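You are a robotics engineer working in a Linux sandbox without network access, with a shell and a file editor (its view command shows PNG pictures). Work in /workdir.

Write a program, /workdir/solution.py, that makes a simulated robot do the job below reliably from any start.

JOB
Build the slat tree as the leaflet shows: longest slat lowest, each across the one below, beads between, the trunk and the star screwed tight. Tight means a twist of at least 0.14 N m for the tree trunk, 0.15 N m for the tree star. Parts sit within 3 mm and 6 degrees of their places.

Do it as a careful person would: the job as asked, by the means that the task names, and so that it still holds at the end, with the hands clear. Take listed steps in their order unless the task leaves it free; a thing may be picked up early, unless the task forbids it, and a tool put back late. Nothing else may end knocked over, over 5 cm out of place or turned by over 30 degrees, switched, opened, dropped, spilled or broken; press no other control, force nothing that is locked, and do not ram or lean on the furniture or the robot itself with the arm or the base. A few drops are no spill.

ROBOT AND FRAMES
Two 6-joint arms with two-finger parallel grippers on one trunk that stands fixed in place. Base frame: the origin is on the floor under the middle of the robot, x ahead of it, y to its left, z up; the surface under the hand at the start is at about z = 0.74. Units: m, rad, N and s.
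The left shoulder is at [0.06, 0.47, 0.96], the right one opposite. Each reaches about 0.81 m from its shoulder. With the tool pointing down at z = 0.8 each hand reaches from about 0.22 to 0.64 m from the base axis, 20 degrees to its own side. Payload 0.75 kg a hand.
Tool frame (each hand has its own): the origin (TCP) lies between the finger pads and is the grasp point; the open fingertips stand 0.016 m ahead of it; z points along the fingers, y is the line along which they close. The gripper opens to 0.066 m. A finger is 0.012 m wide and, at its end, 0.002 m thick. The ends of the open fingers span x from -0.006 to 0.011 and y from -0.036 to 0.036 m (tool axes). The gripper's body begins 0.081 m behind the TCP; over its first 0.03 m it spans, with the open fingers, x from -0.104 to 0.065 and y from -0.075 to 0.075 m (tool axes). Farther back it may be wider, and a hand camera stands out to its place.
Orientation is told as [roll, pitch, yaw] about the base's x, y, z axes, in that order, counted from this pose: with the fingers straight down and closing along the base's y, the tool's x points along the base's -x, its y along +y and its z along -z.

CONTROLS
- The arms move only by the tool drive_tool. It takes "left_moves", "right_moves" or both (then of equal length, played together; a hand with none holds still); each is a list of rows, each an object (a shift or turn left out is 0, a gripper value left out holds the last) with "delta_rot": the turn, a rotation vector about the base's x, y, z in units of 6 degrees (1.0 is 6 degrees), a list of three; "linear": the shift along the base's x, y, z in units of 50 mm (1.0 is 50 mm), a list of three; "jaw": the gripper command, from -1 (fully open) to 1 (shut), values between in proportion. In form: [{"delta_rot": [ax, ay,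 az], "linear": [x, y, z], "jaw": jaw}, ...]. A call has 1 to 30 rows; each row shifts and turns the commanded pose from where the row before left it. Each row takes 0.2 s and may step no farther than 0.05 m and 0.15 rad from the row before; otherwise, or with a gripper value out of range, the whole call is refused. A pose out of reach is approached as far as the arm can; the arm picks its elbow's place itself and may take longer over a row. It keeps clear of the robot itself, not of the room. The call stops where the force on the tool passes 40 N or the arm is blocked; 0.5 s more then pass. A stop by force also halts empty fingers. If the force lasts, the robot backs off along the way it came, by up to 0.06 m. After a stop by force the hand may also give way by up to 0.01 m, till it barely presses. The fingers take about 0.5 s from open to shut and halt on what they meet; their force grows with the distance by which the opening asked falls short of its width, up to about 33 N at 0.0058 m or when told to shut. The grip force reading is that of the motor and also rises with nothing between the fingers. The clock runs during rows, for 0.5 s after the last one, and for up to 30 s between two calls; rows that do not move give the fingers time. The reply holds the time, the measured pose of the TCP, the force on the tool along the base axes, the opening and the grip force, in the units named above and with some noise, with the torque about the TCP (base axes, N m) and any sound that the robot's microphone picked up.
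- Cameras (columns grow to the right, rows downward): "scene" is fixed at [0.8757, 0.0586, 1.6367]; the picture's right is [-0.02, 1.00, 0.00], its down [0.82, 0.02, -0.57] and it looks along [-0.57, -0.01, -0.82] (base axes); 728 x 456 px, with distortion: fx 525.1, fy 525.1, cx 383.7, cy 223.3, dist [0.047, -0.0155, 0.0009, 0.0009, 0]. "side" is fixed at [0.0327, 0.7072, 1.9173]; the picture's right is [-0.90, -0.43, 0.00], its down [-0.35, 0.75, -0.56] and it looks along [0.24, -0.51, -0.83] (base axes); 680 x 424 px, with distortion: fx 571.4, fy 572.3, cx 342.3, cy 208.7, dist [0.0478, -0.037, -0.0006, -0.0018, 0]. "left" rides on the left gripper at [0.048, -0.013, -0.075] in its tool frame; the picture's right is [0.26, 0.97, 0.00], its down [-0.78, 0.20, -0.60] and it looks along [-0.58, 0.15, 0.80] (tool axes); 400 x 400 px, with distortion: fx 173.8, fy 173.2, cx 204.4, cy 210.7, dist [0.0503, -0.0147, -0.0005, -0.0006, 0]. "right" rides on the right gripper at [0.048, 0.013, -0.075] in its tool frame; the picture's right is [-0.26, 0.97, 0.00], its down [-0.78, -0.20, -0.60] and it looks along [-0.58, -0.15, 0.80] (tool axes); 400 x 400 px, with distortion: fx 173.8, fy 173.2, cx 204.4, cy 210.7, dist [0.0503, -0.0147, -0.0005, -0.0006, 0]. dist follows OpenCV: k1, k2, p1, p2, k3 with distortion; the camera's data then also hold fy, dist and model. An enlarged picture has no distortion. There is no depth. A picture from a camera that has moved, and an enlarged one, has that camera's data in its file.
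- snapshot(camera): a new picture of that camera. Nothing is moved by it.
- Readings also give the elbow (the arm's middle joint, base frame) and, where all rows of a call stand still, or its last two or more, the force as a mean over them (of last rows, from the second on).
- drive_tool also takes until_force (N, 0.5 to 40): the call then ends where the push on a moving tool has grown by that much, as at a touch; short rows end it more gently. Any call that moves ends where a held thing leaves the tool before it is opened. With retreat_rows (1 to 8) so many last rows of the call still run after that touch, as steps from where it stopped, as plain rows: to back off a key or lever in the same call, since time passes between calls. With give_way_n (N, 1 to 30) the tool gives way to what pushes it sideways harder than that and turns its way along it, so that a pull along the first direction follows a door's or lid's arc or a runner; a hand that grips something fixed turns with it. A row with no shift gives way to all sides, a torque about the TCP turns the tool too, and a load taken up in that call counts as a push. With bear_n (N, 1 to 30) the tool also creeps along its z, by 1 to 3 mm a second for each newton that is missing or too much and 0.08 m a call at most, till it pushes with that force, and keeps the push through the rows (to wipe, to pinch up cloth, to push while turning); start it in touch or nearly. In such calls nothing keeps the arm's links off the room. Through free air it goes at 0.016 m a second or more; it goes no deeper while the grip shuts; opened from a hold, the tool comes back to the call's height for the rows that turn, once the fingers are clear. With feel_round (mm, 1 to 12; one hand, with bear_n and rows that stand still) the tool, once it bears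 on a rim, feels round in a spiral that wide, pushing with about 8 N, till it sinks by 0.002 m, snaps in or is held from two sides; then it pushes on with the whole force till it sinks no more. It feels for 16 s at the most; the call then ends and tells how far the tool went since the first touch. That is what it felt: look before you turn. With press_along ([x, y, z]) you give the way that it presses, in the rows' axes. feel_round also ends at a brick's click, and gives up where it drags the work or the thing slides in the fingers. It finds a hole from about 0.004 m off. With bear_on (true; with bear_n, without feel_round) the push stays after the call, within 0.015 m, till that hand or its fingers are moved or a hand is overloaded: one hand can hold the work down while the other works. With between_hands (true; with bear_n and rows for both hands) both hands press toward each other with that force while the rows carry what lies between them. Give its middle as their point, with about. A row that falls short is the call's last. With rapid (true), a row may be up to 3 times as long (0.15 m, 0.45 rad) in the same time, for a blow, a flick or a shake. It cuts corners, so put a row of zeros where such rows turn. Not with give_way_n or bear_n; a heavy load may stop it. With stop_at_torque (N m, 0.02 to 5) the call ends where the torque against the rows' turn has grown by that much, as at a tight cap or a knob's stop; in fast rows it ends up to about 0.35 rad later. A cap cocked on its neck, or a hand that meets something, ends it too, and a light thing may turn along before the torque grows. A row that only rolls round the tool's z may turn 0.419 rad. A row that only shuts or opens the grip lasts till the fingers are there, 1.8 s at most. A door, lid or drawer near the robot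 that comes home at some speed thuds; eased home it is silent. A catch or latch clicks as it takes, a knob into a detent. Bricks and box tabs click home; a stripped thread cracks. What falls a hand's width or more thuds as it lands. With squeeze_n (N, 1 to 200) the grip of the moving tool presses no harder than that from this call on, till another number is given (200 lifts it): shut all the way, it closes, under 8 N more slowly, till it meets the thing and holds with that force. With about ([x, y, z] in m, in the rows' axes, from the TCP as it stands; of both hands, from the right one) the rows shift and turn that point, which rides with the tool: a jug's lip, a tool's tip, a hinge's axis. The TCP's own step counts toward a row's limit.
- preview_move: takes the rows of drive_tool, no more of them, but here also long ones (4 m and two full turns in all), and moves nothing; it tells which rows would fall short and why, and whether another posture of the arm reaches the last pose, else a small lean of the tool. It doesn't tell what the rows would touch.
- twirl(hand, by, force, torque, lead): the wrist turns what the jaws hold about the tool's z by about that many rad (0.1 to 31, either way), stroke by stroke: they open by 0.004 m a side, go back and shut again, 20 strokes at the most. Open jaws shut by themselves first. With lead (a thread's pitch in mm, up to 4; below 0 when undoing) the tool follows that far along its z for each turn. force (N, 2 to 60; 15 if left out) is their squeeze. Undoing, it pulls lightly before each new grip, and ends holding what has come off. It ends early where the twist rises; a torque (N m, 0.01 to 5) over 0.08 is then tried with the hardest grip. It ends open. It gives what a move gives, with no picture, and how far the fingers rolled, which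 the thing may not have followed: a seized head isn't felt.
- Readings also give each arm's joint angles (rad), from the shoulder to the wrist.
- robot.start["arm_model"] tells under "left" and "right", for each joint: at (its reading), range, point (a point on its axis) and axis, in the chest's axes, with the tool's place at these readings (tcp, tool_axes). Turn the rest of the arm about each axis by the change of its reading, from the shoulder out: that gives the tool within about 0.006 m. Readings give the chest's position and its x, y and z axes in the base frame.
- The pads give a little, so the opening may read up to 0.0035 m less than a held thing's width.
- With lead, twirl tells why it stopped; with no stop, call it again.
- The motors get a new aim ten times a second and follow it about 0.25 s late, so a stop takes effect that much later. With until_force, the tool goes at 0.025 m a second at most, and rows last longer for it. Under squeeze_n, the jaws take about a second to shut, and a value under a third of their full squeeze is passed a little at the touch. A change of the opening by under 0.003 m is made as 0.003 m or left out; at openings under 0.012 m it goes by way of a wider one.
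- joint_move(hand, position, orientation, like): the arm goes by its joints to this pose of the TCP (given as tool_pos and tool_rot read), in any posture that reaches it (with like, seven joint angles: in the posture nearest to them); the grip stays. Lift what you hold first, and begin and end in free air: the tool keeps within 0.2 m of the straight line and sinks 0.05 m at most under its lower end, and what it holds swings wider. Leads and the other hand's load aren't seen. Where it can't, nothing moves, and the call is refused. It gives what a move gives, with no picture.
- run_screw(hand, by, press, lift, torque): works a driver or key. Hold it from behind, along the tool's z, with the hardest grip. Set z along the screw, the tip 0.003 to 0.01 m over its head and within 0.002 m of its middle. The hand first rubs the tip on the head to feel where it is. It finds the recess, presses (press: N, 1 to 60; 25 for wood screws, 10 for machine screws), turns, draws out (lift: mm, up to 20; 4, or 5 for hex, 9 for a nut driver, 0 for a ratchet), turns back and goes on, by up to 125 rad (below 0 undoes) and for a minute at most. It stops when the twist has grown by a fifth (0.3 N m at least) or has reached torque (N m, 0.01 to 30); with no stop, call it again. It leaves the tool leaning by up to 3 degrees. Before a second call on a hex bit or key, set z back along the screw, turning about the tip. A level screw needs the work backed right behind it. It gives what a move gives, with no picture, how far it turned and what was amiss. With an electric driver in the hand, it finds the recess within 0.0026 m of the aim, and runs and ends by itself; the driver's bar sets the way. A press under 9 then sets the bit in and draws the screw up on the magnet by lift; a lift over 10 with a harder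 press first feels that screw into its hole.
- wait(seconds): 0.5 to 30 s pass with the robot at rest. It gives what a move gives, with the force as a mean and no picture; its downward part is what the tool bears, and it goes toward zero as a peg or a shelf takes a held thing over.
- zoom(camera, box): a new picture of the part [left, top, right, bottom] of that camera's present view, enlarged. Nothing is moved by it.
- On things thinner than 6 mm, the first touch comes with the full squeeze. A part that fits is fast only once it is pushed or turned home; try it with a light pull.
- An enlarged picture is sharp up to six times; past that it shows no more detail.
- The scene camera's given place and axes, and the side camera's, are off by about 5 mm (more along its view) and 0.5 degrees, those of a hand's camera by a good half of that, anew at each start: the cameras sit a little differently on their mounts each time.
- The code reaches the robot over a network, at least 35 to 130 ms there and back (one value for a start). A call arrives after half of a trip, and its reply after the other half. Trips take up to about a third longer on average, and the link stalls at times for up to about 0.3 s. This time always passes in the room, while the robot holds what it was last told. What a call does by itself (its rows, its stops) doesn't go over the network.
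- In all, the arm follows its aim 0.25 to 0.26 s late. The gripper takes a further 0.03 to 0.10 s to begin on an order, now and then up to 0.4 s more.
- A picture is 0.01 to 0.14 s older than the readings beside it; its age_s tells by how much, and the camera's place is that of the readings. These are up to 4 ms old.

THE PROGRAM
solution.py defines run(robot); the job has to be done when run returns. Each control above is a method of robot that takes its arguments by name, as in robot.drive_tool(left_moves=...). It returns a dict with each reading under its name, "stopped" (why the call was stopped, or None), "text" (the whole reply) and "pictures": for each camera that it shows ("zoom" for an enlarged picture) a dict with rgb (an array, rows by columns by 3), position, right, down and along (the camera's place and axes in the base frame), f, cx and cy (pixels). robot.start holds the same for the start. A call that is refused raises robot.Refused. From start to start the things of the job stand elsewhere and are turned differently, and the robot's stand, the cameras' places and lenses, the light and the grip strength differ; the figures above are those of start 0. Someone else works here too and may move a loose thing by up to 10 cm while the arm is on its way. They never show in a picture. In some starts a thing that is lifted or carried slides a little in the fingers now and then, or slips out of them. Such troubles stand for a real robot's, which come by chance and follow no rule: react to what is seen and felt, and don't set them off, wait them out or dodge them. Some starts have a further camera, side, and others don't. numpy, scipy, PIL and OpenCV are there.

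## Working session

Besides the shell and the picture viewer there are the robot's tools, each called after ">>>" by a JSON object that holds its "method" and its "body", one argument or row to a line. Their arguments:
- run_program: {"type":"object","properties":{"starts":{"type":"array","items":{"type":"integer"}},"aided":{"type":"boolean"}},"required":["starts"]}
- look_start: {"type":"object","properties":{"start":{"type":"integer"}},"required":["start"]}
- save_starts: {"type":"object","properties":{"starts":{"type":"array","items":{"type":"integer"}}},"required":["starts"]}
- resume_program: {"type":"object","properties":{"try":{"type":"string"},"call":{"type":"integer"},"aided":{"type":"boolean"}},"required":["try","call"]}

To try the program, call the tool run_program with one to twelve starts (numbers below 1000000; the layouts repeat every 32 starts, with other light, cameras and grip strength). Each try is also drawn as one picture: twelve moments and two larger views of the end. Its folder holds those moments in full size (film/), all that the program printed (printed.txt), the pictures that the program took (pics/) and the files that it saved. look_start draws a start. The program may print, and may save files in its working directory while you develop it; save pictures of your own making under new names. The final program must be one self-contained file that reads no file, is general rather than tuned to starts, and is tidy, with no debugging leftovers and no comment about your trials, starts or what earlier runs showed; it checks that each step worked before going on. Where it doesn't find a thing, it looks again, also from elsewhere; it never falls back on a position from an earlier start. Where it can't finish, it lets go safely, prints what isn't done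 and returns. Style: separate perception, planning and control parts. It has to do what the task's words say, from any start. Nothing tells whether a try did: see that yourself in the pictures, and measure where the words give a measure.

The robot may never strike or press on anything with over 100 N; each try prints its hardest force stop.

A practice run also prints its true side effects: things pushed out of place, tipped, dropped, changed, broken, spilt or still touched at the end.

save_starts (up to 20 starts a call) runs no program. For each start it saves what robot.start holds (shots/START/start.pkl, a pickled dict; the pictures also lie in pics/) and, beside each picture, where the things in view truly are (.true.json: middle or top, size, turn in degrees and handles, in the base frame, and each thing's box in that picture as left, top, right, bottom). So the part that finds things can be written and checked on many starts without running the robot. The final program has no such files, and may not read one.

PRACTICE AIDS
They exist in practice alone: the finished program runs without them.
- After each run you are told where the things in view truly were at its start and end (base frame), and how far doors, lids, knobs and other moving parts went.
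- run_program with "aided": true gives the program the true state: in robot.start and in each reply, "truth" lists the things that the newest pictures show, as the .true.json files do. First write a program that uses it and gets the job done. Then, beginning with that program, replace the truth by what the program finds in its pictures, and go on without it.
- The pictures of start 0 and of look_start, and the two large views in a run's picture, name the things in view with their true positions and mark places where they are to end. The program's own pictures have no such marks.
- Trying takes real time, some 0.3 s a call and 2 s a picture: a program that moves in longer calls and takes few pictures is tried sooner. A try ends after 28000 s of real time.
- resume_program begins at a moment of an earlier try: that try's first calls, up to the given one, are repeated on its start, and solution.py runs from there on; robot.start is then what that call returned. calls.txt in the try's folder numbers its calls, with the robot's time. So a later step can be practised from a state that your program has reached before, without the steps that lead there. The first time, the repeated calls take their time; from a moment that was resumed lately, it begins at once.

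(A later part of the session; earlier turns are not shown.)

```bash
cd /workdir && cmp solution.py dev/solution_066.py && echo same && wc -l solution.py && df -h /workdir | tail -1 && ls runs | tail -20
```

```text
same
2807 solution.py
/dev/vda        252G   38G   44G  47% /
063_start319
064_start319
065_start319
066_start323
066_start324
066_start325
066_start326
066_start327
066_start328
066_start329
066_start330
066_start331
066_start332
066_start333
066_start334
067_start312
067_start319
067_start325
067_start330
067_start332
```

```bash
cd /workdir && cat src/60_job.py
```

```text
# ======================================================================================
# The job
# ======================================================================================

LAYERS = [layer for length in SLAT_LENGTHS for layer in (('slat', length), ('bead', 0))][:-1]
TOP = len(LAYERS) - 1
PATIENCE = 7                # setbacks in one step
RESISTING = 0.28            # N m as read at the collar, with the arm's friction; less will do after many strokes
STAR_DRAG = 1.5 * DEG       # the star turns the top slat clockwise as it comes tight
BEAD_DROP = 4 * MM          # a bead is let go this far over its seat, so that the fingers can't drag the slat below


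class Job:
    """Takes whichever step is next by the state of the tree, so that a setback only means looking again."""

    def __init__(self, robot):
        self.robot, self.world = robot, Filter()
        self.hands = self.world.hands = [Hand(robot, self.world, name) for name in ('left', 'right')]
        self.left, self.right = self.hands
        self.scene = Scene(robot, self.world)
        self.planner = Planner(self.scene)
        self.skills = Skills(self.scene, self.planner)
        self.base = self.stance = None
        self.finished = set()       # parts that are placed or tight, and checks that are passed
        self.setbacks, self.squarings, self.strokes, self.troubled = Counter(), Counter(), 0, False

    def run(self):
        while self.steps_left() and self.setbacks[self.steps_left()[0][0]] < PATIENCE:
            name, step = self.steps_left()[0]
            self.skills.dazzled = self.setbacks[name] > 2
            if self.troubled or self.table_changed():
                step = partial(self.recover, self.setbacks[name])
            self.troubled = not self.attempt(name, step)
        any(self.attempt('clear the hands', self.clear_hands) for _ in range(3))
        left = [name for name, _ in self.steps_left()]
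        print('Not done: ' + '; '.join(left) if left else 'The tree is built.')

    def attempt(self, name, step):
        try:
            step()
            return True
        except Exception as trouble:
            print(f'To {name}: {trouble}')
            self.setbacks[name] += 1
            return False

    def table_changed(self):
        """Whether a thing on the table seems to be gone, and the hands are free to look into that."""
        return not any(hand.way_out for hand in self.hands) and any(thing.absences > 2 for thing in self.world.things if not thing.parent)

    def recover(self, setbacks):
        """Backs out, takes a load aside or, if that didn't help, lays it down, and looks again."""
        for hand in self.hands:
            hand.leave()
        for hand in self.hands:
            if hand.load():
                self.put_aside(hand, keep=setbacks % 3 != 2 and hand.load().credit > 0)
        self.look_again()

    # The state of the tree

    def riders(self, thing, *kinds):
        return [rider for rider in self.world.things if thing and rider.parent is thing and rider.kind in kinds]

    @property
    def trunk(self):
        return next(iter(self.riders(self.base, 'trunk')), None)

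    @property
    def stack(self):
        return sorted(self.riders(self.trunk, 'slat', 'bead'), key=lambda part: part.local[2, 3])

    @property
    def star(self):
        return next(iter(self.riders(self.trunk, 'star')), None)

    def tip(self):
        return self.trunk.above(TRUNK_HEIGHT)

    def seat(self):
        """The height on the trunk at which the next part comes to rest."""
        return self.stack[-1].local[2, 3] + HOLDS[self.stack[-1].kind][3] if self.stack else COLLAR_HEIGHT

    def square_yaws(self, k):
        """A slat's headings if square to the lowest slat and to the one below. It is set between, so that errors don't add up."""
        ideal = heading(self.stack[0].pose()) + k // 2 * np.pi / 2
        lead = STAR_DRAG if k == TOP and self.star not in self.finished else 0
        return ideal + lead + np.array([0, wrap(heading(self.stack[k - 2].pose()) + np.pi / 2 - ideal, np.pi)])

    def askew(self, k):
        """The turns that would bring a slat to each of these headings."""
        yaws = self.square_yaws(k)
        return wrap(yaws[0] - heading(self.stack[k].pose()), np.pi) + yaws - yaws[0]

    def needs_squaring(self, k, extra=0.0):
        """The top slat gets the least leeway, as the star will turn it a little. Each try at a slat adds some."""
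        leeway = ((1.9 if k == TOP else 2.4) + 0.35 * self.squarings[k]) * DEG + extra
        return not any(hand.load() for hand in self.hands) and self.squarings[k] < 7 and np.abs(self.askew(k)).max() > leeway

    def steps_left(self):
        stack, done = self.stack, self.finished
        steps = [('look round', 'survey' in done, self.survey),
                 ('set the base within reach', self.base in done and self.base in self.world.things, self.place_base),
                 ('put the trunk on the base', self.trunk, self.set_trunk),
                 ('screw the trunk tight', self.trunk in done, self.screw_trunk)]
        for k, (kind, _) in enumerate(LAYERS):
            steps.append((f'thread {kind} {k // 2 + 1}', k < len(stack), self.add_layer))
            if kind == 'slat' and k:
                across = self.star or (k < len(stack) and not self.needs_squaring(k))
                steps.append((f'set slat {k // 2 + 1} across', across, partial(self.square, k)))
        steps += [('check the slats', 'slats' in done or self.setbacks['check the slats'] > 2, self.check_slats),
                  ('put the star on', self.star, self.set_star),
                  ('screw the star tight', self.star in done, self.screw_star), ('check the tree', 'tree' in done, self.check_tree)]
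        return [(name, step) for name, is_done, step in steps if not is_done]

    # Looking

    def park(self):
        for hand in self.hands:
            hand.leave()
        for hand in self.hands:
            if not hand.load():
                self.skills.travel(hand, self.planner.parking(hand))

    def look_from_afar(self):
        views = {name: self.scene.snapshot(name) for name in self.scene.fixed}
        for view in views.values():
            self.scene.take_stock(view)
        for point in ((0.38, -0.17), (0.38, 0.17), (0.55, -0.1), (0.55, 0.2)):
            view = self.scene.close_up('scene', np.r_[point, TABLE_Z], 0.19)
            if view:
                self.scene.take_stock(view)
        self.scene.note_clutter(views['scene'])

    def look_round(self, tour, enough=lambda: False):
        """Each empty hand in turn shows its camera the table from several sides, till enough is found."""
        for hand in self.hands:
            if not hand.load() and not enough():
                self.park()
                hand.grip(FULL_GAP)
                for pose in self.planner.viewpoints(hand, tour):
                    self.skills.travel(hand, pose)
                    self.scene.take_stock(self.scene.snapshot(hand.name))
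                    if enough():
                        break
                self.park()

    def survey(self):
        for name in self.scene.fixed:
            self.scene.take_stock(View(self.scene.cameras[name], self.robot.start['pictures'][name]))
        self.park()
        self.look_from_afar()
        self.scene.release()
        self.look_round(SHORT_TOUR)
        self.finished.add('survey')

    def locate_tree(self):
        """Makes sure of the place and heading of what has been built so far."""
        base = self.base
        self.world.loosen(base, spread(1, 3))
        views = [view for view in (self.scene.close_up(name, base.above(0.1), 0.19) for name in self.scene.fixed) if view]
        if self.scene.measure(views, base)[base] < 1:
            any(self.scene.relocate(view, base, 0.12) for view in views)
        if self.scene.trace_slats(views, base)[base] < 1 and self.trunk in self.finished:
            raise Setback('the tree is not to be seen')
        self.planner.work_spot = base.place()[:2]

    def inspect_top(self):
        """A loose trunk or star may have come off its pin, and a part that was lost may have gone over it."""
        for part in (self.star, self.trunk):
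            if part and part not in self.finished:
                if self.scene.watch(self.scene.cameras, part.above(HOLDS[part.kind][3] / 2), 0.6 * HOLDS[part.kind][3], part)[part] < 0:
                    self.world.forget(part)
        if not self.trunk:
            kind, length, pin, height = 'trunk', 0, self.base, STUD_TOP - 8 * MM
        elif len(self.stack) < len(LAYERS):
            kind, length, pin, height = *LAYERS[len(self.stack)], self.trunk, self.seat()
        else:
            kind, length, pin, height = 'star', 0, self.trunk, TRUNK_HEIGHT - 9 * MM
        if not self.star and not any(hand.load() for hand in self.hands) and pin in self.finished:
            options = [(frame((0, 0, height), turn_z(yaw)), ON_PIN, length) for yaw in (ANY_YAW[:12] if kind in SKEWS else [0])]
            views = [self.scene.close_up(name, pin.above(height + HOLDS[kind][3] / 2), 0.11) for name in self.scene.cameras]
            part = next(filter(None, (self.scene.adopt(view, kind, options, pin) for view in views if view)), None)
            if part and sum(self.scene.measure([view])[part] for view in views) < 1:      # from above, a lower slat can feign it
                self.world.forget(part)

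    def look_again(self):
        self.park()
        if self.trunk:
            self.locate_tree()
        if self.base in self.world.things:
            self.inspect_top()
        self.look_from_afar()
        for thing in self.world.things:
            thing.absences = 0

    def find(self, kind, length=0):
        """The part of a kind that a hand holds, else a loose one: of beads, the one that the growing tree would bar first."""
        def room(thing):
            return min(norm(thing.place()[:2] - self.planner.work_spot), thing.place()[0] - 0.1) if kind == 'bead' else 0

        def candidates():
            held = [hand.load() for hand in self.hands if hand.load() and hand.load().kind == kind]
            loose = [thing for thing in self.scene.loose(kind, length) if thing.credit > 0]
            return held or sorted(loose, key=lambda thing: (len(thing.witnesses) < 2, self.planner.tried[thing], room(thing)))

        for hand in self.hands:     # any other load is laid down, save the trunk, which can wait for the base
            load = hand.load()
            if load and load.kind != 'trunk' and (load.kind, load.length) != (kind, length):
                self.put_aside(hand)
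        for tour in (SHORT_TOUR, LONG_TOUR):
            self.look_round(tour, candidates)
        if not candidates():
            raise Setback(f'no {kind} is to be seen')
        return candidates()[0]

    # Fetching

    def fetch(self, thing, target, hands):
        """Ends with the thing in a hand that can bring it to the target, if need be by way of the table."""
        for _ in range(3):
            if thing.parent is None:
                grasp = self.planner.grasp_for(thing, target, hands)
                self.planner.tried.update([thing, grasp and (thing, grasp.style)])
                if grasp is None:
                    self.draw_out(thing)
                    raise Setback(f'the {thing.kind} was out of reach')
                self.skills.make_way(Body(grasp.hand, grasp.opening), grasp.approach(), np.r_[self.planner.work_spot, TABLE_Z])
                self.skills.pick(grasp)
            hand = next(hand for hand in self.hands if hand.load() is thing)
            if not target or (hand in hands and self.planner.lowering(hand, thing, thing.local, target)[0] < np.inf):
                return hand
            self.put_aside(hand, target, hands)
        raise Setback(f'no grasp of the {thing.kind} serves')

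    def draw_out(self, thing):
        """Rakes a slat or a bead away from the deck, once the parts in its way are laid aside."""
        if thing.kind not in ('slat', 'bead') or thing.place()[0] > 0.25 or thing.credit < 2:
            return
        way = np.vstack([thing.balls() + np.r_[share * Rake.WAY, 0] for share in np.linspace(0, 1.2, 5)])
        self.scene.clutter = np.vstack([self.scene.clutter, way])
        for other in self.scene.all('slat') + self.scene.all('bead'):
            if other.parent is None and other.place()[0] > thing.place()[0] and clearances(other.balls(), way).min() < 5 * MM:
                self.put_aside(self.fetch(other, None, self.hands))
        rake = self.planner.raking(thing)
        if rake:
            self.skills.make_way(Body(rake.hand, rake.opening), rake.approach(), np.r_[self.planner.work_spot, TABLE_Z])
            self.skills.draw(rake)

    def put_aside(self, hand, target=None, hands=(), keep=False):
        load = hand.load()
        place = self.planner.resting_place(hand, load, load.local, target, hands)
        if place is None and not keep:
            raise Setback(f'there is no place to lay the {load.kind} down')
        if place:
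            (self.skills.carry_over if keep else self.skills.set_down)(hand, place)

    def hold_base(self, hand, stance=None):
        """Has a hand press on the base, in a given stance or in the best one."""
        if hand.way_out and stance in (None, self.stance):
            return self.skills.check_hold(hand, self.base)
        hand.leave()
        stances = [stance] if stance else [(hand, *option[1:]) for option in self.planner.presses(hand, self.base)]
        if not stances:
            raise Setback('there is no room to hold the base')
        self.stance = stances[0]
        self.skills.hold_down(hand, self.base, *self.stance[1:])

    # The leaflet's steps

    def place_base(self):
        base = self.find('base')
        if base.parent is None:
            self.planner.choose_work_spot(base)
        for thing in self.planner.in_the_way():
            if base.parent:
                self.put_aside(self.fetch(base, None, self.hands))
            self.put_aside(self.fetch(thing, None, self.hands))
        spot = np.r_[self.planner.work_spot, TABLE_Z]
        if base.parent or norm(base.place() - spot) > 3 * MM:
            target = Target(spot.copy)
            self.skills.set_down(self.fetch(base, target, self.hands), target)
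        self.base = base
        self.finished.add(base)

    def collar_plan(self):
        """A stance in which one hand holds the base, and the other hand's stroke on the collar."""
        stances = [(hand, *option[1:]) for hand in self.hands for option in self.planner.presses(hand, self.base)[:16:2]]
        for hand, yaw, lean in [self.stance] + stances:
            rivals = Body(hand, PRESS_GAP).balls(hand.joints_for(press_pose(self.base, yaw, lean)))
            stroke = self.planner.collar_stroke(hand.other(), self.base, self.trunk, rivals)
            if stroke:
                return (hand, yaw, lean), stroke
        raise Setback("there is no room to reach the trunk's collar")

    def mount(self, part, pin, height):
        self.world.reset(part, frame((0, 0, height), turn_z(heading(part.pose()) - heading(pin.pose()))), pin, ON_PIN * (1, 1, 1, 1, 1, 0.3))

    def set_on(self, part, pin, height):
        """Lets a threaded part down on its pin. Held from above, it gets a first turn and stays in the fingers."""
        target = Target(lambda: pin.above(height), spared=self.world.family(self.base), upright=part.kind == 'star', screwed=True)
        hand = self.fetch(part, target, [self.right])
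        if pin is self.base:
            self.hold_base(self.left)
            self.skills.check_load(hand)
        self.skills.thread(hand, target, pin, 2.5 * MM)
        self.hold_base(self.left)
        from_above = slant(part.local) < 8 * DEG
        self.mount(part, pin, height - min(target.sunk(part), 7 * MM))      # any more is a slide in the fingers
        hand.way_out = [shifted(hand.pose(), 55 * MM * UP)]
        if not from_above:
            hand.leave()
        elif part.kind == 'trunk':
            self.skills.spin(hand, 2.5)
        else:
            self.skills.stroke(hand, part, 2.5)

    def take_hold(self, grasp, period):
        """Has the fingers shut on a part that is to be turned, with the wrist wound back."""
        self.hold_base(self.left)
        if grasp.hand.way_out:
            grasp.hand.opening = grasp.opening
            self.skills.regrip(grasp, self.base, period)
            self.skills.check_hold(self.left, self.base)
        else:
            self.skills.approach(grasp)
            if not grasp.hand.holds(grasp.width):
                raise Setback(f'the fingers missed the {grasp.thing.kind}')

    def set_trunk(self):
        self.set_on(self.find('trunk'), self.base, STUD_TOP)

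    def screw_trunk(self):
        trunk, hand = self.trunk, self.right
        grasp = Grasp(hand, trunk, hand.azimuth(trunk.place()) + 2.5 - heading(trunk.pose()), 0)
        resisted = False
        for _ in range(10):
            self.world.loosen(trunk, spread(0.1, 0, 1))
            self.scene.watch([self.left.name], trunk.above(COLLAR_HEIGHT / 2), 40 * MM, self.base)
            if trunk.local[2, 3] < BASE_HEIGHT + (5 if resisted else 0.7) * MM:
                break
            self.take_hold(grasp, 5.1)
            grasp.opening, resisted = 18 * MM, self.skills.spin(hand, 2.55)
        hand.leave()
        stance, stroke = self.collar_plan()
        holder = stance[0]
        holder.other().leave()
        least, twists = RESISTING - 0.03 * (self.strokes // 16), []
        while sum(twist > least for twist in twists) < 2:       # the first stroke that is resisted may only have seated it
            if len(twists) > 7:
                raise Setback('the trunk is not tight yet')
            self.hold_base(holder, stance)
            twists.append(self.skills.wrench(holder.other(), self.base, *stroke))
            self.strokes += 1
        self.finished.add(trunk)
        holder.leave()

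    def add_layer(self):
        k, seat = len(self.stack), self.seat()
        part = self.find(*LAYERS[k])
        if k == 0:
            yaws = self.planner.first_heading(self.left, self.base, part, self.tip()) + ANY_YAW[::6]
        else:
            yaws = self.square_yaws(k).mean() + ANY_YAW[::12] if part.kind == 'slat' else ANY_YAW
        depth = TRUNK_HEIGHT - seat - BEAD_DROP * (part.kind == 'bead')
        target = Target(self.tip, yaws, depth, self.world.family(self.base))
        hand = self.fetch(part, target, self.hands)
        self.skills.thread(hand, target, self.trunk, 5 * MM)
        self.mount(part, self.trunk, seat)
        try:
            hand.leave()
            self.world.loosen(self.base, spread(0.7))
            self.scene.watch([hand.other().name], part.place(), max(0.6 * part.length, 40 * MM), part)
            self.skills.sight(hand, part, part.place, 0)
        except Setback:
            self.world.forget(part)
            raise

    def square(self, first):
        """Sets a slat across the one below or, while the fingers can't get at it, a higher one that lies askew."""
        self.measure_slats()
        if not self.needs_squaring(first):
            return
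        for k in filter(self.needs_squaring, range(first, len(self.stack), 2)):
            angle = self.askew(k).mean()
            grasp = self.planner.squaring(self.stack[k], np.clip(angle, -10 * DEG, 10 * DEG), self.world.family(self.base))
            if grasp:
                self.squarings[k] += 1 if abs(angle) < 12 * DEG else 0.25
                return self.turn_slat(k, grasp)
        self.squarings[first] += 1

    def turn_slat(self, k, grasp):
        """The fingers turn a threaded slat as they shut on it. What lies on it may turn along."""
        self.skills.make_way(Body(grasp.hand, grasp.opening), grasp.approach(), self.tip())
        self.skills.approach(grasp)
        if grasp.hand.holds(grasp.width):
            turned = frame(axes=turn_z(wrap(heading(grasp.hand.pose()) - heading(grasp.thing.pose()), np.pi)))
            for part in self.stack[k:]:
                part.local = part.local @ turned
        grasp.hand.leave()
        self.measure_slats()

    def measure_slats(self):
        self.world.loosen(self.base, spread(0.7))
        for slat in self.stack[::2]:
            self.world.loosen(slat, spread(0.2, 3))
        return self.scene.trace_slats(self.scene.close_ups(self.scene.cameras, self.trunk.above(0.1), 0.13), self.base)

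    def check_slats(self):
        verdicts = self.measure_slats()
        if any(verdicts[slat] < 0 for slat in self.stack[::2]):
            raise Setback('not all slats are to be seen in their places')
        self.finished.add('slats')

    def set_star(self):
        self.set_on(self.find('star'), self.trunk, TRUNK_HEIGHT)
        self.squarings[TOP] = 0

    def screw_star(self):
        """Half a turn at a time. If the top slat is jolted askew, the star is set along it, so that the fingers can get by."""
        star, slat, hand = self.star, self.stack[TOP], self.right
        for _ in range(24):
            grasp = min((Grasp(hand, star, yaw, 0) for yaw in (0, np.pi)), key=lambda grasp: abs(hand.joints_for(grasp.pose())[5] + 1.2))
            grasp.opening, grasp.hover = FULL_GAP, 52 * MM
            self.take_hold(grasp, np.pi)
            self.measure_slats()
            if self.needs_squaring(TOP, 1.2 * DEG):
                self.squarings[TOP] += 0.5
                self.skills.swivel(hand, star, heading(slat.pose()))
                self.park()
                self.square(TOP)
            elif self.skills.stroke(hand, star, 2.4):
                self.finished.add(star)
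                return
        raise Setback('the star does not come tight')

    def check_tree(self):
        self.park()
        self.locate_tree()
        self.check_slats()
        if any(np.abs(self.askew(k)).max() > 6 * DEG for k in range(2, len(LAYERS), 2)):
            raise Setback('a slat is not square to the others')
        self.finished.add('tree')

    def clear_hands(self):
        for hand in self.hands:
            hand.leave()
            if hand.load():
                self.put_aside(hand)
        self.park()


def run(robot):
    Job(robot).run()
```

```bash
cd /workdir && cat runs/066_start325/printed.txt | head -20; cat runs/066_start330/printed.txt | head; grep -n "def in_the_way" -A22 src/42_plan.py; grep -n "def choose_work_spot" -A32 src/42_plan.py; grep -n "def forget" -A16 src/*.py; grep -n "def take_stock" -A50 src/*.py
```

```text
To set the base within reach: <<run_path>.Thing object at 0x7f67f5a63240>
To screw the trunk tight: the fingers missed the trunk
The tree is built.
To set the base within reach: <<run_path>.Thing object at 0x7f588635caf0>
The tree is built.
282:    def in_the_way(self):
283-        """The beads and slats that lie where the base is to stand, or that the tree would bar from the hands."""
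284-        def barred(thing):
285-            balls = thing.balls()
286-            room = (np.linalg.norm(balls[:, :2] - self.work_spot, axis=1) - balls[:, 3]).min() - BASE_RADIUS
287-            return room < 10 * MM or (room < 0.12 and not self.best_grasp(self.grasps(thing, self.hands), rivals=self.tree_balls()))
288-
289-        return [thing for thing in self.scene.world.things if thing.kind in ('bead', 'slat') and thing.parent is None and barred(thing)]
290-
291-    def presses(self, hand, base):
292-        """Costs, headings and leans with which a hand can hold the base down, the best first."""
293-        space, azimuth = Space(self.scene, Body(hand, PRESS_GAP), [base]), hand.azimuth(base.place())
294-        options = [(space.cost(press_approach(base, azimuth + turned, lean)) + 4 * lean + abs(turned), azimuth + turned, lean)
295-                   for turned in np.arange(-48, 49, 4) * DEG for lean in (56 * DEG, 61 * DEG)]
296-        return sorted(option for option in options if option[0] < np.inf)
297-
298-    def first_heading(self, hand, base, slat, tip):
299-        """A heading of the lowest slat that lets a hand thread both ways and later reach the base between them."""
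300-        grips = [inverse(Grasp(hand, slat, yaw, lean).local) for lean in LEANS for yaw in (0, np.pi)]
301-
302-        def threading(yaw):
303-            return min([4] + [strain(hand.joints_for(frame(tip + HOVER * UP, turn_z(yaw)) @ inverse(grip))) for grip in grips])
304-
255:    def choose_work_spot(self, base):
256-        """Where both hands reach the tree's top, on the table and with room around it."""
257-        left, right = self.hands
258-        others = [(thing, thing.balls()) for thing in self.scene.world.things if thing is not base]
259-        front = max(0.32, self.scene.marks()[:, 0].min() + 0.018)
260-
261-        def cost(spot):
262-            point = np.r_[spot, TABLE_Z]
263-            total = 200 * max(0, right.distance(point) - 0.515) + 8 * max(0, left.distance(point) - 0.57)
264-            total += 20 * max(0, 0.47 - right.distance(point)) + 6 * max(0, 0.34 - spot[0])
265-            for thing, balls in others:
266-                room = (np.linalg.norm(balls[:, :2] - spot, axis=1) - balls[:, 3]).min() - BASE_RADIUS
267-                if thing.kind in ('bead', 'slat'):
268-                    total += 0.6 * (room < 12 * MM) + 5 * np.clip(50 * MM - room, 0, 40 * MM)
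269-                else:
270-                    total += 30 * max(0, (30 if thing.kind == 'holder' else 75) * MM - room)
271-            return total + 0.3 * (norm(spot - base.place()[:2]) > 1 * MM)
272-
273-        spots = [np.array([x, y]) for x in front + np.arange(0, 0.09, 0.01) for y in np.arange(-0.14, 0.05, 0.01)]
274-        self.work_spot = min(spots + [base.place()[:2]], key=cost)
275-
276-    def tree_balls(self):
277-        """The room that the tree will take."""
278-        foot = np.r_[self.work_spot, TABLE_Z]
279-        return np.vstack([carry_balls(frame(foot), balls_of('base', 0)), np.c_[foot + rings([(0.07, 0.075)], 14), np.full(14, 0.022)],
280-                          [np.r_[foot + z * UP, radius] for z, radius in ((0.11, 0.06), (0.15, 0.045), (0.19, 0.03))]])
281-
282-    def in_the_way(self):
283-        """The beads and slats that lie where the base is to stand, or that the tree would bar from the hands."""
284-        def barred(thing):
285-            balls = thing.balls()
286-            room = (np.linalg.norm(balls[:, :2] - self.work_spot, axis=1) - balls[:, 3]).min() - BASE_RADIUS
287-            return room < 10 * MM or (room < 0.12 and not self.best_grasp(self.grasps(thing, self.hands), rivals=self.tree_balls()))
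src/32_filter.py:98:    def forget(self, thing):
src/32_filter.py-99-        self.nodes.remove(thing)
src/32_filter.py-100-        self.things.remove(thing)
src/32_filter.py-101-        first, count = thing.columns[0], len(thing.columns)
src/32_filter.py-102-        self.covariance = np.delete(np.delete(self.covariance, thing.columns, 0), thing.columns, 1)
src/32_filter.py-103-        for node in self.nodes:
src/32_filter.py-104-            if node.columns[0] > first:
src/32_filter.py-105-                node.columns = node.columns - count
src/32_filter.py-106-
src/32_filter.py-107-    def family(self, thing):
src/32_filter.py-108-        """A thing and all that rides on it."""
src/32_filter.py-109-        return [thing] + [member for child in self.things if child.parent is thing for member in self.family(child)]
src/32_filter.py-110-
src/32_filter.py-111-    def loosen(self, node, deviations):
src/32_filter.py-112-        twists = adjoint(node.pivot()) * deviations
src/32_filter.py-113-        self.covariance[np.ix_(node.columns, node.columns)] += twists @ twists.T
src/32_filter.py-114-
src/36_scene.py:286:    def take_stock(self, view):
src/36_scene.py-287-        """Drops loose things that a view doesn't bear out, and adds those that it shows anew."""
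src/36_scene.py-288-        sightings = self.study(view)
src/36_scene.py-289-        for thing, sighting in sightings.items():
src/36_scene.py-290-            if sighting.seen and sighting.amiss and thing.kind == 'slat' and thing.parent is None:
src/36_scene.py-291-                self.lengthen(view, thing)
src/36_scene.py-292-            if sighting.seen:
src/36_scene.py-293-                thing.credit = min(thing.credit + 1, 3)
src/36_scene.py-294-                thing.witnesses.add(view.camera)
src/36_scene.py-295-                if len(thing.witnesses) > 1 and thing.parent is None:
src/36_scene.py-296-                    self.footprints[thing] = thing.balls()[:, :2]
src/36_scene.py-297-            elif sighting.missing:
src/36_scene.py-298-                gone = sighting.share < 0.25 and view.camera in thing.witnesses
src/36_scene.py-299-                thing.credit -= 2 if gone or len(thing.witnesses) < 2 else 0.5
src/36_scene.py-300-            if thing.credit <= 0 and thing.parent is None and len(self.world.family(thing)) == 1:
src/36_scene.py-301-                self.world.forget(thing)
src/36_scene.py-302-        free = self.unexplained(view, [thing for thing, sighting in sightings.items() if not sighting.missing])
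src/36_scene.py-303-        for kind, guesses in (('holder', holder_guesses), ('base', base_guesses), ('slat', slat_guesses), ('bead', bead_guesses)):
src/36_scene.py-304-            if kind in ('slat', 'bead') or not any(thing.credit > 1 for thing in self.all(kind)):
src/36_scene.py-305-                for options in guesses(view, free):
src/36_scene.py-306-                    self.adopt(view, kind, options, least=0.55 if kind == 'holder' else 0.7)
src/36_scene.py-307-        for holder in self.loose('holder')[:1]:
src/36_scene.py-308-            for kind, seat in (('star', STAR_SEAT), ('trunk', TRUNK_SEAT)):
src/36_scene.py-309-                pockets = [(holder.pose() @ frame((side * POCKET_OFFSET, 0, seat)), IN_POCKET, 0) for side in (-1, 1)]
src/36_scene.py-310-                if not self.all(kind) and not self.adopt(view, kind, pockets, least=0.55) and holder.credit > 2:
src/36_scene.py-311-                    any(self.adopt(view, kind, [(pose, ASTRAY, 0)]) for pose in stray_guesses(view, free, kind) if not self.in_base(kind, pose))
src/36_scene.py-312-
src/36_scene.py-313-    def in_base(self, kind, pose):
src/36_scene.py-314-        return any(clearances(carry_balls(pose, balls_of(kind, 0)), base.balls()).min() < -11 * MM for base in self.all('base'))
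src/36_scene.py-315-
src/36_scene.py-316-    def note_clutter(self, view):
src/36_scene.py-317-        """Keeps, as balls on the table, whatever has a colour and is no part of the kit."""
src/36_scene.py-318-        grid = np.stack(np.meshgrid(*[np.arange(*ends, 8 * MM) for ends in ZONE.T], [TABLE_Z + 8 * MM]), -1).reshape(-1, 3)
src/36_scene.py-319-        pixels = view.pixels(grid)
src/36_scene.py-320-        colours = sample(view.smooth, pixels)
src/36_scene.py-321-        strange = sample(self.unexplained(view, self.world.things).astype(np.float32), pixels) > 0.9
src/36_scene.py-322-        strange &= view.lens.shows(pixels) & (np.ptp(colours, axis=1) > 0.3 * colours.max(1) + 8)
src/36_scene.py-323-        self.clutter = np.c_[grid[strange], np.full(strange.sum(), 8 * MM)]
src/36_scene.py-324-
src/36_scene.py-325-    @staticmethod
src/36_scene.py-326-    def unexplained(view, things):
src/36_scene.py-327-        mask = np.ones(view.rgb.shape[:2], np.uint8)
src/36_scene.py-328-        for thing in things:
src/36_scene.py-329-            for solid in thing.solids:
src/36_scene.py-330-                seen = carry(inverse(view.camera.pose()) @ thing.pose(), solid.coarse)
src/36_scene.py-331-                if seen[:, 2].min() > 0.02:
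src/36_scene.py-332-                    cv2.fillConvexPoly(mask, cv2.convexHull(view.lens.pixels(seen).round().astype(np.int32)), 0)
src/36_scene.py-333-        return cv2.erode(mask, np.ones((5, 5), np.uint8)) > 0
src/36_scene.py-334-
src/36_scene.py-335-    def add(self, view, kind, parent, pose, deviations, length):
src/36_scene.py-336-        shape = slat_shape(length) if kind == 'slat' else SHAPES[kind]()
```

```bash
cd /workdir && cat src/54_skills.py
```

```text
# ======================================================================================
# Control, 2: skills, each guided and checked by the cameras
# ======================================================================================

IN_HAND = np.r_[np.array([1.0, 0.5, 1.0]) * MM, np.array([0.7, 2.0, 0.7]) * DEG]
HOLDING_DOWN = 24 * MM, -0.3
SQUEEZES = {'bead': 14}     # N; out of a hard grip a round bead would shoot far
TIGHT = 0.25        # N m as read, which leaves room for the wrist's friction
AMPLE = 0.42        # N m as read at the trunk's collar, where the whole arm's friction adds to it


class Skills:
    def __init__(self, scene, planner):
        self.scene, self.world, self.planner = scene, scene.world, planner
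        self.dazzled = False        # whether other cameras may overrule a hand's own about a loose thing

    def travel(self, hand, pose):
        hand.leave()
        if np.abs(hand.joints_for(pose) - hand.arm.read).max() > 0.03:
            stops = self.planner.route(hand, pose)
            if stops is None:
                raise Setback(f'the {hand.name} hand has no free way')
            hand.swing(stops)

    def make_way(self, body, poses, point):
        """Sends the other hand out of the way of a body's poses, to where it sees the point; a loaded one only at need."""
        hand, other = body.hand, body.hand.other()
        if not other.way_out:
            hand.leave()
            rivals = np.vstack([body.balls(q) for q in [hand.arm.read] + [hand.joints_for(pose) for pose in poses]])
            if not other.load() or clearances(Body.of(other).balls(other.arm.read), rivals).min() < 30 * MM:
                self.travel(other, self.planner.standby(other, point, rivals))

    def sight(self, hand, thing, point, radius=30 * MM):
        """Makes sure that a thing is where it is thought to be, by the hand's own camera if that can see it."""
        view = self.scene.snapshot(hand.name)
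        verdicts = [self.scene.measure([view], thing)[thing]]
        if radius or verdicts[0] < 1:
            verdicts.append(self.scene.measure([self.scene.close_up(hand.name, point(), radius or 50 * MM)], thing)[thing])
        for name in [hand.other().name] + self.scene.fixed:
            if max(verdicts) < 1 and (min(verdicts) == 0 or self.dazzled or thing.parent or len(self.world.family(thing)) > 1):
                verdicts.append(self.scene.watch([name], point(), max(radius, 0.6 * thing.length, 60 * MM), thing)[thing])
        if max(verdicts) < 1:
            thing.credit = 0
            self.scene.take_stock(view)
            raise Setback(f'the {thing.kind} is not where it was')

    def approach(self, grasp):
        """Brings the open fingers round a thing."""
        hand, thing = grasp.hand, grasp.thing
        hand.leave()
        hand.grip(grasp.opening)
        self.travel(hand, grasp.pose(grasp.hover))
        self.sight(hand, thing, lambda: carry(grasp.pose(), (0, 0, PAD)), 30 * MM * (thing.kind in ('base', 'trunk') or thing.lying()))
        hand.way_out, hand.opening = [grasp.pose(grasp.hover)], grasp.opening
        hand.slide(grasp.pose(max(grasp.hover - 15 * MM, 20 * MM)), grasp.pose(20 * MM), step=6 * MM)
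        self.sight(hand, thing, lambda: carry(grasp.pose(), (0, 0, PAD)), 0)
        for rise in (10 * MM, 4 * MM, 0):
            hand.sink(grasp.pose(rise))

    def pick(self, grasp):
        hand, thing = grasp.hand, grasp.thing
        self.approach(grasp)
        if not hand.holds(grasp.width, SQUEEZES.get(thing.kind, 200)):
            raise Setback(f'the fingers missed the {thing.kind}')
        error = hand.miss(grasp.pose(), (0, 0, PAD)) @ hand.pose()[:3, :3] * (1, 0, 1)
        self.world.reset(thing, shifted(grasp.grip, error), hand.tool, IN_HAND)
        self.world.loosen(thing, np.array([0, 0, 0, 0.4, 0, 0.25]) * grasp.roll)      # the pads may hold it by its edges
        lifts = [shifted(hand.pose(), rise * MM * grasp.away) for rise in (45, 30, 18)]
        space = Space(self.scene, Body.of(hand))
        lift = next((pose for pose in lifts if space.gaps(hand.joints_for(pose)).min() > 12 * MM), lifts[-1 if thing.kind == 'slat' else 0])
        hand.way_out = [lift]
        hand.leave()
        if hand.miss(lift, (0, 0, PAD))[2] > 15 * MM:       # the arm sags under the stone
            hand.slide(lift)
        self.check_load(hand)

    def check_load(self, hand):
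        """Looks how a lifted part sits in the fingers, and lifts it by as much as it has slid down."""
        load = hand.load()
        height = load.place()[2]
        if load.kind == 'trunk':
            self.scene.trace_rod([hand.other().name] + self.scene.fixed, load)
        self.sight(hand, load, load.place, max(25 * MM, load.length / 4, HOLDS[load.kind][3] / 2))
        if load.place()[2] < height - 7 * MM:
            hand.slide(shifted(hand.pose(), (height - load.place()[2] + 5 * MM) * UP))

    def draw(self, rake):
        hand, thing = rake.hand, rake.thing
        self.approach(rake)
        for _ in range(5):
            if hand.miss(rake.pose(), (0, 0, FINGERTIP))[2] < 6 * MM:       # else it has slid off
                hand.bear(6 * MM)
            hand.press(Rake.WAY / 5)
        thing.local = shifted(thing.local, Rake.WAY)
        self.world.loosen(thing, spread(8, 8))
        hand.way_out = [shifted(hand.pose(), 45 * MM * UP)]
        hand.leave()

    def carry_over(self, hand, target, aside=np.zeros(3)):
        """Brings a load over a target. Gives the tool's pose for each height, and the depth to be had."""
        load = hand.load()
        _, yaw, depth = self.planner.lowering(hand, load, load.local, target, hand.arm.read)
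        if yaw is None:
            raise Setback(f'the {load.kind} cannot be brought down as it is held')

        def goal(rise):
            return target.pose(yaw, rise) @ inverse(load.local)

        pose = shifted(goal(HOVER), goal(0)[:3, :3] @ aside * (1, 1, 0))
        if Space(self.scene, Body.of(hand)).cost([goal(HOVER), pose]) == np.inf:
            pose = goal(HOVER)
        self.make_way(Body.of(hand), [pose, goal(0), goal(-depth)], target.point())
        self.travel(hand, pose)
        self.world.loosen(load, SLID / 6)
        hand.way_out, hand.opening = [goal(HOVER)], np.clip(hand.gap + 15 * MM, HOLDS[load.kind][0], FULL_GAP)
        return goal, depth

    def set_down(self, hand, target):
        load = hand.load()
        for view in filter(None, self.scene.close_ups(self.scene.fixed, target.point(), 0.14)):
            self.scene.take_stock(view)
        goal, _ = self.carry_over(hand, target)
        self.scene.measure([self.scene.snapshot(hand.name)])
        hand.slide(goal(18 * MM), step=6 * MM)
        if load.kind in ('trunk', 'star'):      # these topple unless they are truly upright
            self.scene.watch(self.scene.cameras, load.above(HOLDS[load.kind][3] / 2), 0.6 * HOLDS[load.kind][3])
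            hand.slide(goal(12 * MM))
        for rise in (8 * MM, 2 * MM):
            hand.sink(goal(rise), load.local[:3, 3])
        if target.sunk(load) < -9 * MM:
            raise Setback(f'something lies under the {load.kind}')
        hand.press((target.sunk(load) - 3 * MM) * UP)
        self.world.reset(load, resting(load.place(), heading(load.pose())), None, spread(2, 3, 0.1, 0.05))
        hand.grip(hand.opening)
        hand.way_out = [shifted(hand.pose(), (HOLDS[load.kind][3] - HOLDS[load.kind][2] + HOVER) * UP)]
        hand.leave()
        self.sight(hand, load, load.place, 0)

    def line_up(self, hand, goal, target, base):
        """Comes down to just over a pin while all cameras compare it with the load's hole."""
        load, other = hand.load(), hand.other().name
        hand.slide(goal(HOVER), goal(20 * MM), step=6 * MM)
        hand.sink(goal(13 * MM), load.local[:3, 3])
        views = self.scene.close_ups([other] + self.scene.fixed, load.place(), max(0.55 * load.length, 30 * MM))
        if self.scene.measure(views + [self.scene.close_up(hand.name, target.point() + 13 * MM * UP, 30 * MM)], base)[load] < 1:
            self.sight(hand, load, load.place, 0)
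        hand.sink(goal(8 * MM), load.local[:3, 3])
        self.scene.watch([other], target.point() + 8 * MM * UP, 30 * MM)
        hand.sink(goal(4 * MM), load.local[:3, 3])
        for rise in (3.5 * MM, 3 * MM, 2 * MM):
            if norm(hand.miss(goal(0), load.local[:3, 3])[:2]) > 0.7 * MM:
                hand.nudge(hand.miss(goal(rise), load.local[:3, 3]))
        return norm(hand.miss(goal(0), load.local[:3, 3])[:2]) < 1.3 * MM

    def enter(self, hand, goal, target, base, entry):
        """Presses a load gently on its pin, and tells whether it is seen to be over it by the entry.

        It looks before it presses harder, as a pin that has missed the hole would push the load out of the fingers.
        """
        load = hand.load()
        for push in (5.5 * MM, 11 * MM):
            for _ in range(8):
                if target.sunk(load) < entry + 2 * MM and hand.lag[2] > -push:
                    astray = hand.miss(goal(0), load.local[:3, 3]) * (1, 1, 0) * (target.sunk(load) < entry and norm(hand.lag[:2]) < 2.5 * MM)
                    hand.press(astray - max(0.5 * MM, 3.5 * MM - 1.5 * norm(astray)) * UP)
            self.world.loosen(load, SLID / 3)
            self.world.loosen(base, spread(0.5))
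            if self.scene.watch([hand.name, hand.other().name], target.point(), max(0.45 * load.length, 30 * MM), base)[load] < 1:
                self.sight(hand, load, load.place, 0)
            offset = norm((load.place() - target.point())[:2])
            if target.sunk(load) > entry or offset > 3 * MM:
                break
        return target.sunk(load) > entry and offset < 4 * MM

    def thread(self, hand, target, pin, entry):
        """Lowers a load's hole over a pin, by the entry at least, and on as far as the hand has room."""
        load, base = hand.load(), pin.root()
        goal, depth = self.carry_over(hand, target, np.array([-15, 22 * hand.side, 0]) * MM)
        self.world.loosen(base, spread(0.5))
        if load.kind == 'trunk':
            self.world.loosen(load, SLID / 2)
            self.check_load(hand)
        self.sight(hand, pin, lambda: (target.point() + load.place()) / 2, 45 * MM)
        doubt = self.world.doubt(load, pin, target.point())
        for offset in np.array([0, 0, 0, 2.5, -2.5]) * MM:
            target.offset = offset * doubt
            if self.line_up(hand, goal, target, base) and self.enter(hand, goal, target, base, entry):
                break
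            hand.ease()
            if strain(hand.joints_for(goal(0))) == np.inf:
                raise Setback(f'the {load.kind} has slid so that its pin is out of reach')
        else:
            raise Setback(f'the {load.kind} does not go over its pin')
        while target.screwed and hand.lag[2] > -8 * MM and target.sunk(load) < 14 * MM:
            hand.press(-3 * MM * UP)
        while target.sunk(load) < depth - 3 * MM:
            before = target.sunk(load)
            hand.press(hand.miss(goal(-min(depth - 1 * MM, before + 20 * MM)), load.local[:3, 3]))
            if target.sunk(load) < before + 3 * MM:
                break

    def hold_down(self, hand, base, yaw, lean):
        """Presses the base on the table so that it cannot turn."""
        self.make_way(Body(hand, PRESS_GAP), press_approach(base, yaw, lean), base.place())
        hand.leave()
        hand.grip(PRESS_GAP)
        self.travel(hand, press_approach(base, yaw, lean)[0])
        self.sight(hand, base, lambda: base.above(STUD_TOP))
        poses = press_approach(base, yaw, lean)
        hand.way_out, hand.opening = poses[1::-1], 0
        hand.slide(poses[1])
        for pose in poses[2:]:
            hand.sink(pose)
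        hand.bear(*HOLDING_DOWN)
        self.world.loosen(base, spread(1))
        self.world.loosen(hand.tool, spread(1, 0.3, 1, 0.3))
        self.sight(hand, base, lambda: base.above(STUD_TOP))
        self.check_hold(hand, base)

    @staticmethod
    def check_hold(hand, base):
        tips = carry(hand.pose(), PRESSING_TIPS) - base.above(BASE_HEIGHT)
        if abs(tips[2]) > 6 * MM or not 18 * MM < norm(tips[:2]) < 42 * MM:
            raise Setback('the fingertips are not on the base')

    @staticmethod
    def spin(hand, end):
        """Turns the trunk clockwise by its rod, up to a reading of the wrist. Tells whether it resisted.

        The thin rod then rolls out of the pads, as it would under a push.
        """
        hand.ease(0.8)
        start = hand.arm.read[5]
        for reading in np.linspace(start, end, 5)[1:]:
            if hand.roll(reading - hand.arm.read[5], 0.11, stop_at_torque=0.2) or hand.gap < 0.5 * ROD_RADIUS:
                return True
        return False

    @staticmethod
    def stroke(hand, star, end):
        """Presses on the star and turns it clockwise, up to a reading of the wrist. Tells whether it came tight."""
        before, tight = hand.arm.read[5], False
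        for _ in range(4):
            if tight or hand.arm.read[5] > end - 0.15:
                break
            hand.bear(10 * MM)
            if hand.roll(end - hand.arm.read[5], 0.11, stop_at_torque=0.2) or hand.twist > 0.13:
                hand.other().bear(*HOLDING_DOWN)
                hand.bear(10 * MM)
                tight = any(hand.roll(0.04) or hand.twist >= TIGHT for _ in range(8))
        hand.ease()
        star.local = star.local @ frame(axes=turn_z(before - hand.arm.read[5]))
        return tight

    @staticmethod
    def swivel(hand, star, yaw):
        """Turns the star along a heading, rather back than on, so that it doesn't come tight."""
        before = hand.arm.read[5]
        back = np.clip(before + 2.9, 0, 2.2)
        hand.roll((heading(star.pose()) - yaw + back) % np.pi - back, 0.11, stop_at_torque=0.2)
        star.local = star.local @ frame(axes=turn_z(before - hand.arm.read[5]))

    def regrip(self, grasp, base, period):
        """Opens, winds the wrist back and shuts on the same part again.

        The hand doesn't follow small shifts of the part: staying put draws it back, following would walk the base away.
        """
        hand, part = grasp.hand, grasp.thing
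        hand.grip(grasp.opening)
        self.world.loosen(base, spread(1.5, 3))
        self.world.loosen(part, spread(0.1, 3, 0.8, 0.3))
        self.scene.measure([self.scene.snapshot(hand.name)], base)
        if hand.arm.read[5] - period > -3:
            hand.roll(-period)
        self.sight(hand, part, part.place, 0)
        miss = part.above(carry(grasp.local, (0, 0, PAD))[2]) - carry(hand.pose(), (0, 0, PAD))
        miss[:2] *= max(0.0, 1 - 2.5 * MM / (norm(miss[:2]) + 1e-9))
        if norm(miss[:2]) > 0.7 * MM or abs(miss[2]) > 3 * MM:
            hand.nudge(miss)
        if not hand.holds(grasp.width):
            raise Setback(f'the fingers missed the {part.kind}')

    def wrench(self, hand, base, yaw, lean, sweep):
        """One stroke on the trunk's collar, taken from the side. Gives the mean of the greatest twists."""
        hand.leave()
        hand.grip(42 * MM)
        self.travel(hand, collar_pose(base, yaw, lean, 0.07))
        self.sight(hand, base, lambda: base.above(BASE_HEIGHT + 20 * MM), 40 * MM)
        hand.way_out, hand.opening = [collar_pose(base, yaw, lean, 0.07)], 44 * MM
        hand.slide(collar_pose(base, yaw, lean, 0.022))
        hand.slide(collar_pose(base, yaw, lean), step=5 * MM)
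        if not hand.holds(2 * COLLAR_RADIUS):
            raise Setback("the fingers missed the trunk's collar")
        twists = []
        for k in range(1, int(round(sweep / (6 * DEG))) + 1):
            hand.drive([{'delta_rot': [0, 0, -0.25]}] * 4 + [STILL] * 2)
            hand.way_out = [collar_pose(base, yaw - k * 6 * DEG, lean, 0.07)]
            twists.append(hand.twist)
            if hand.twist > AMPLE:
                break
        hand.leave()
        self.world.loosen(base, spread(2))
        return float(np.mean(sorted(twists)[-3:]))
```

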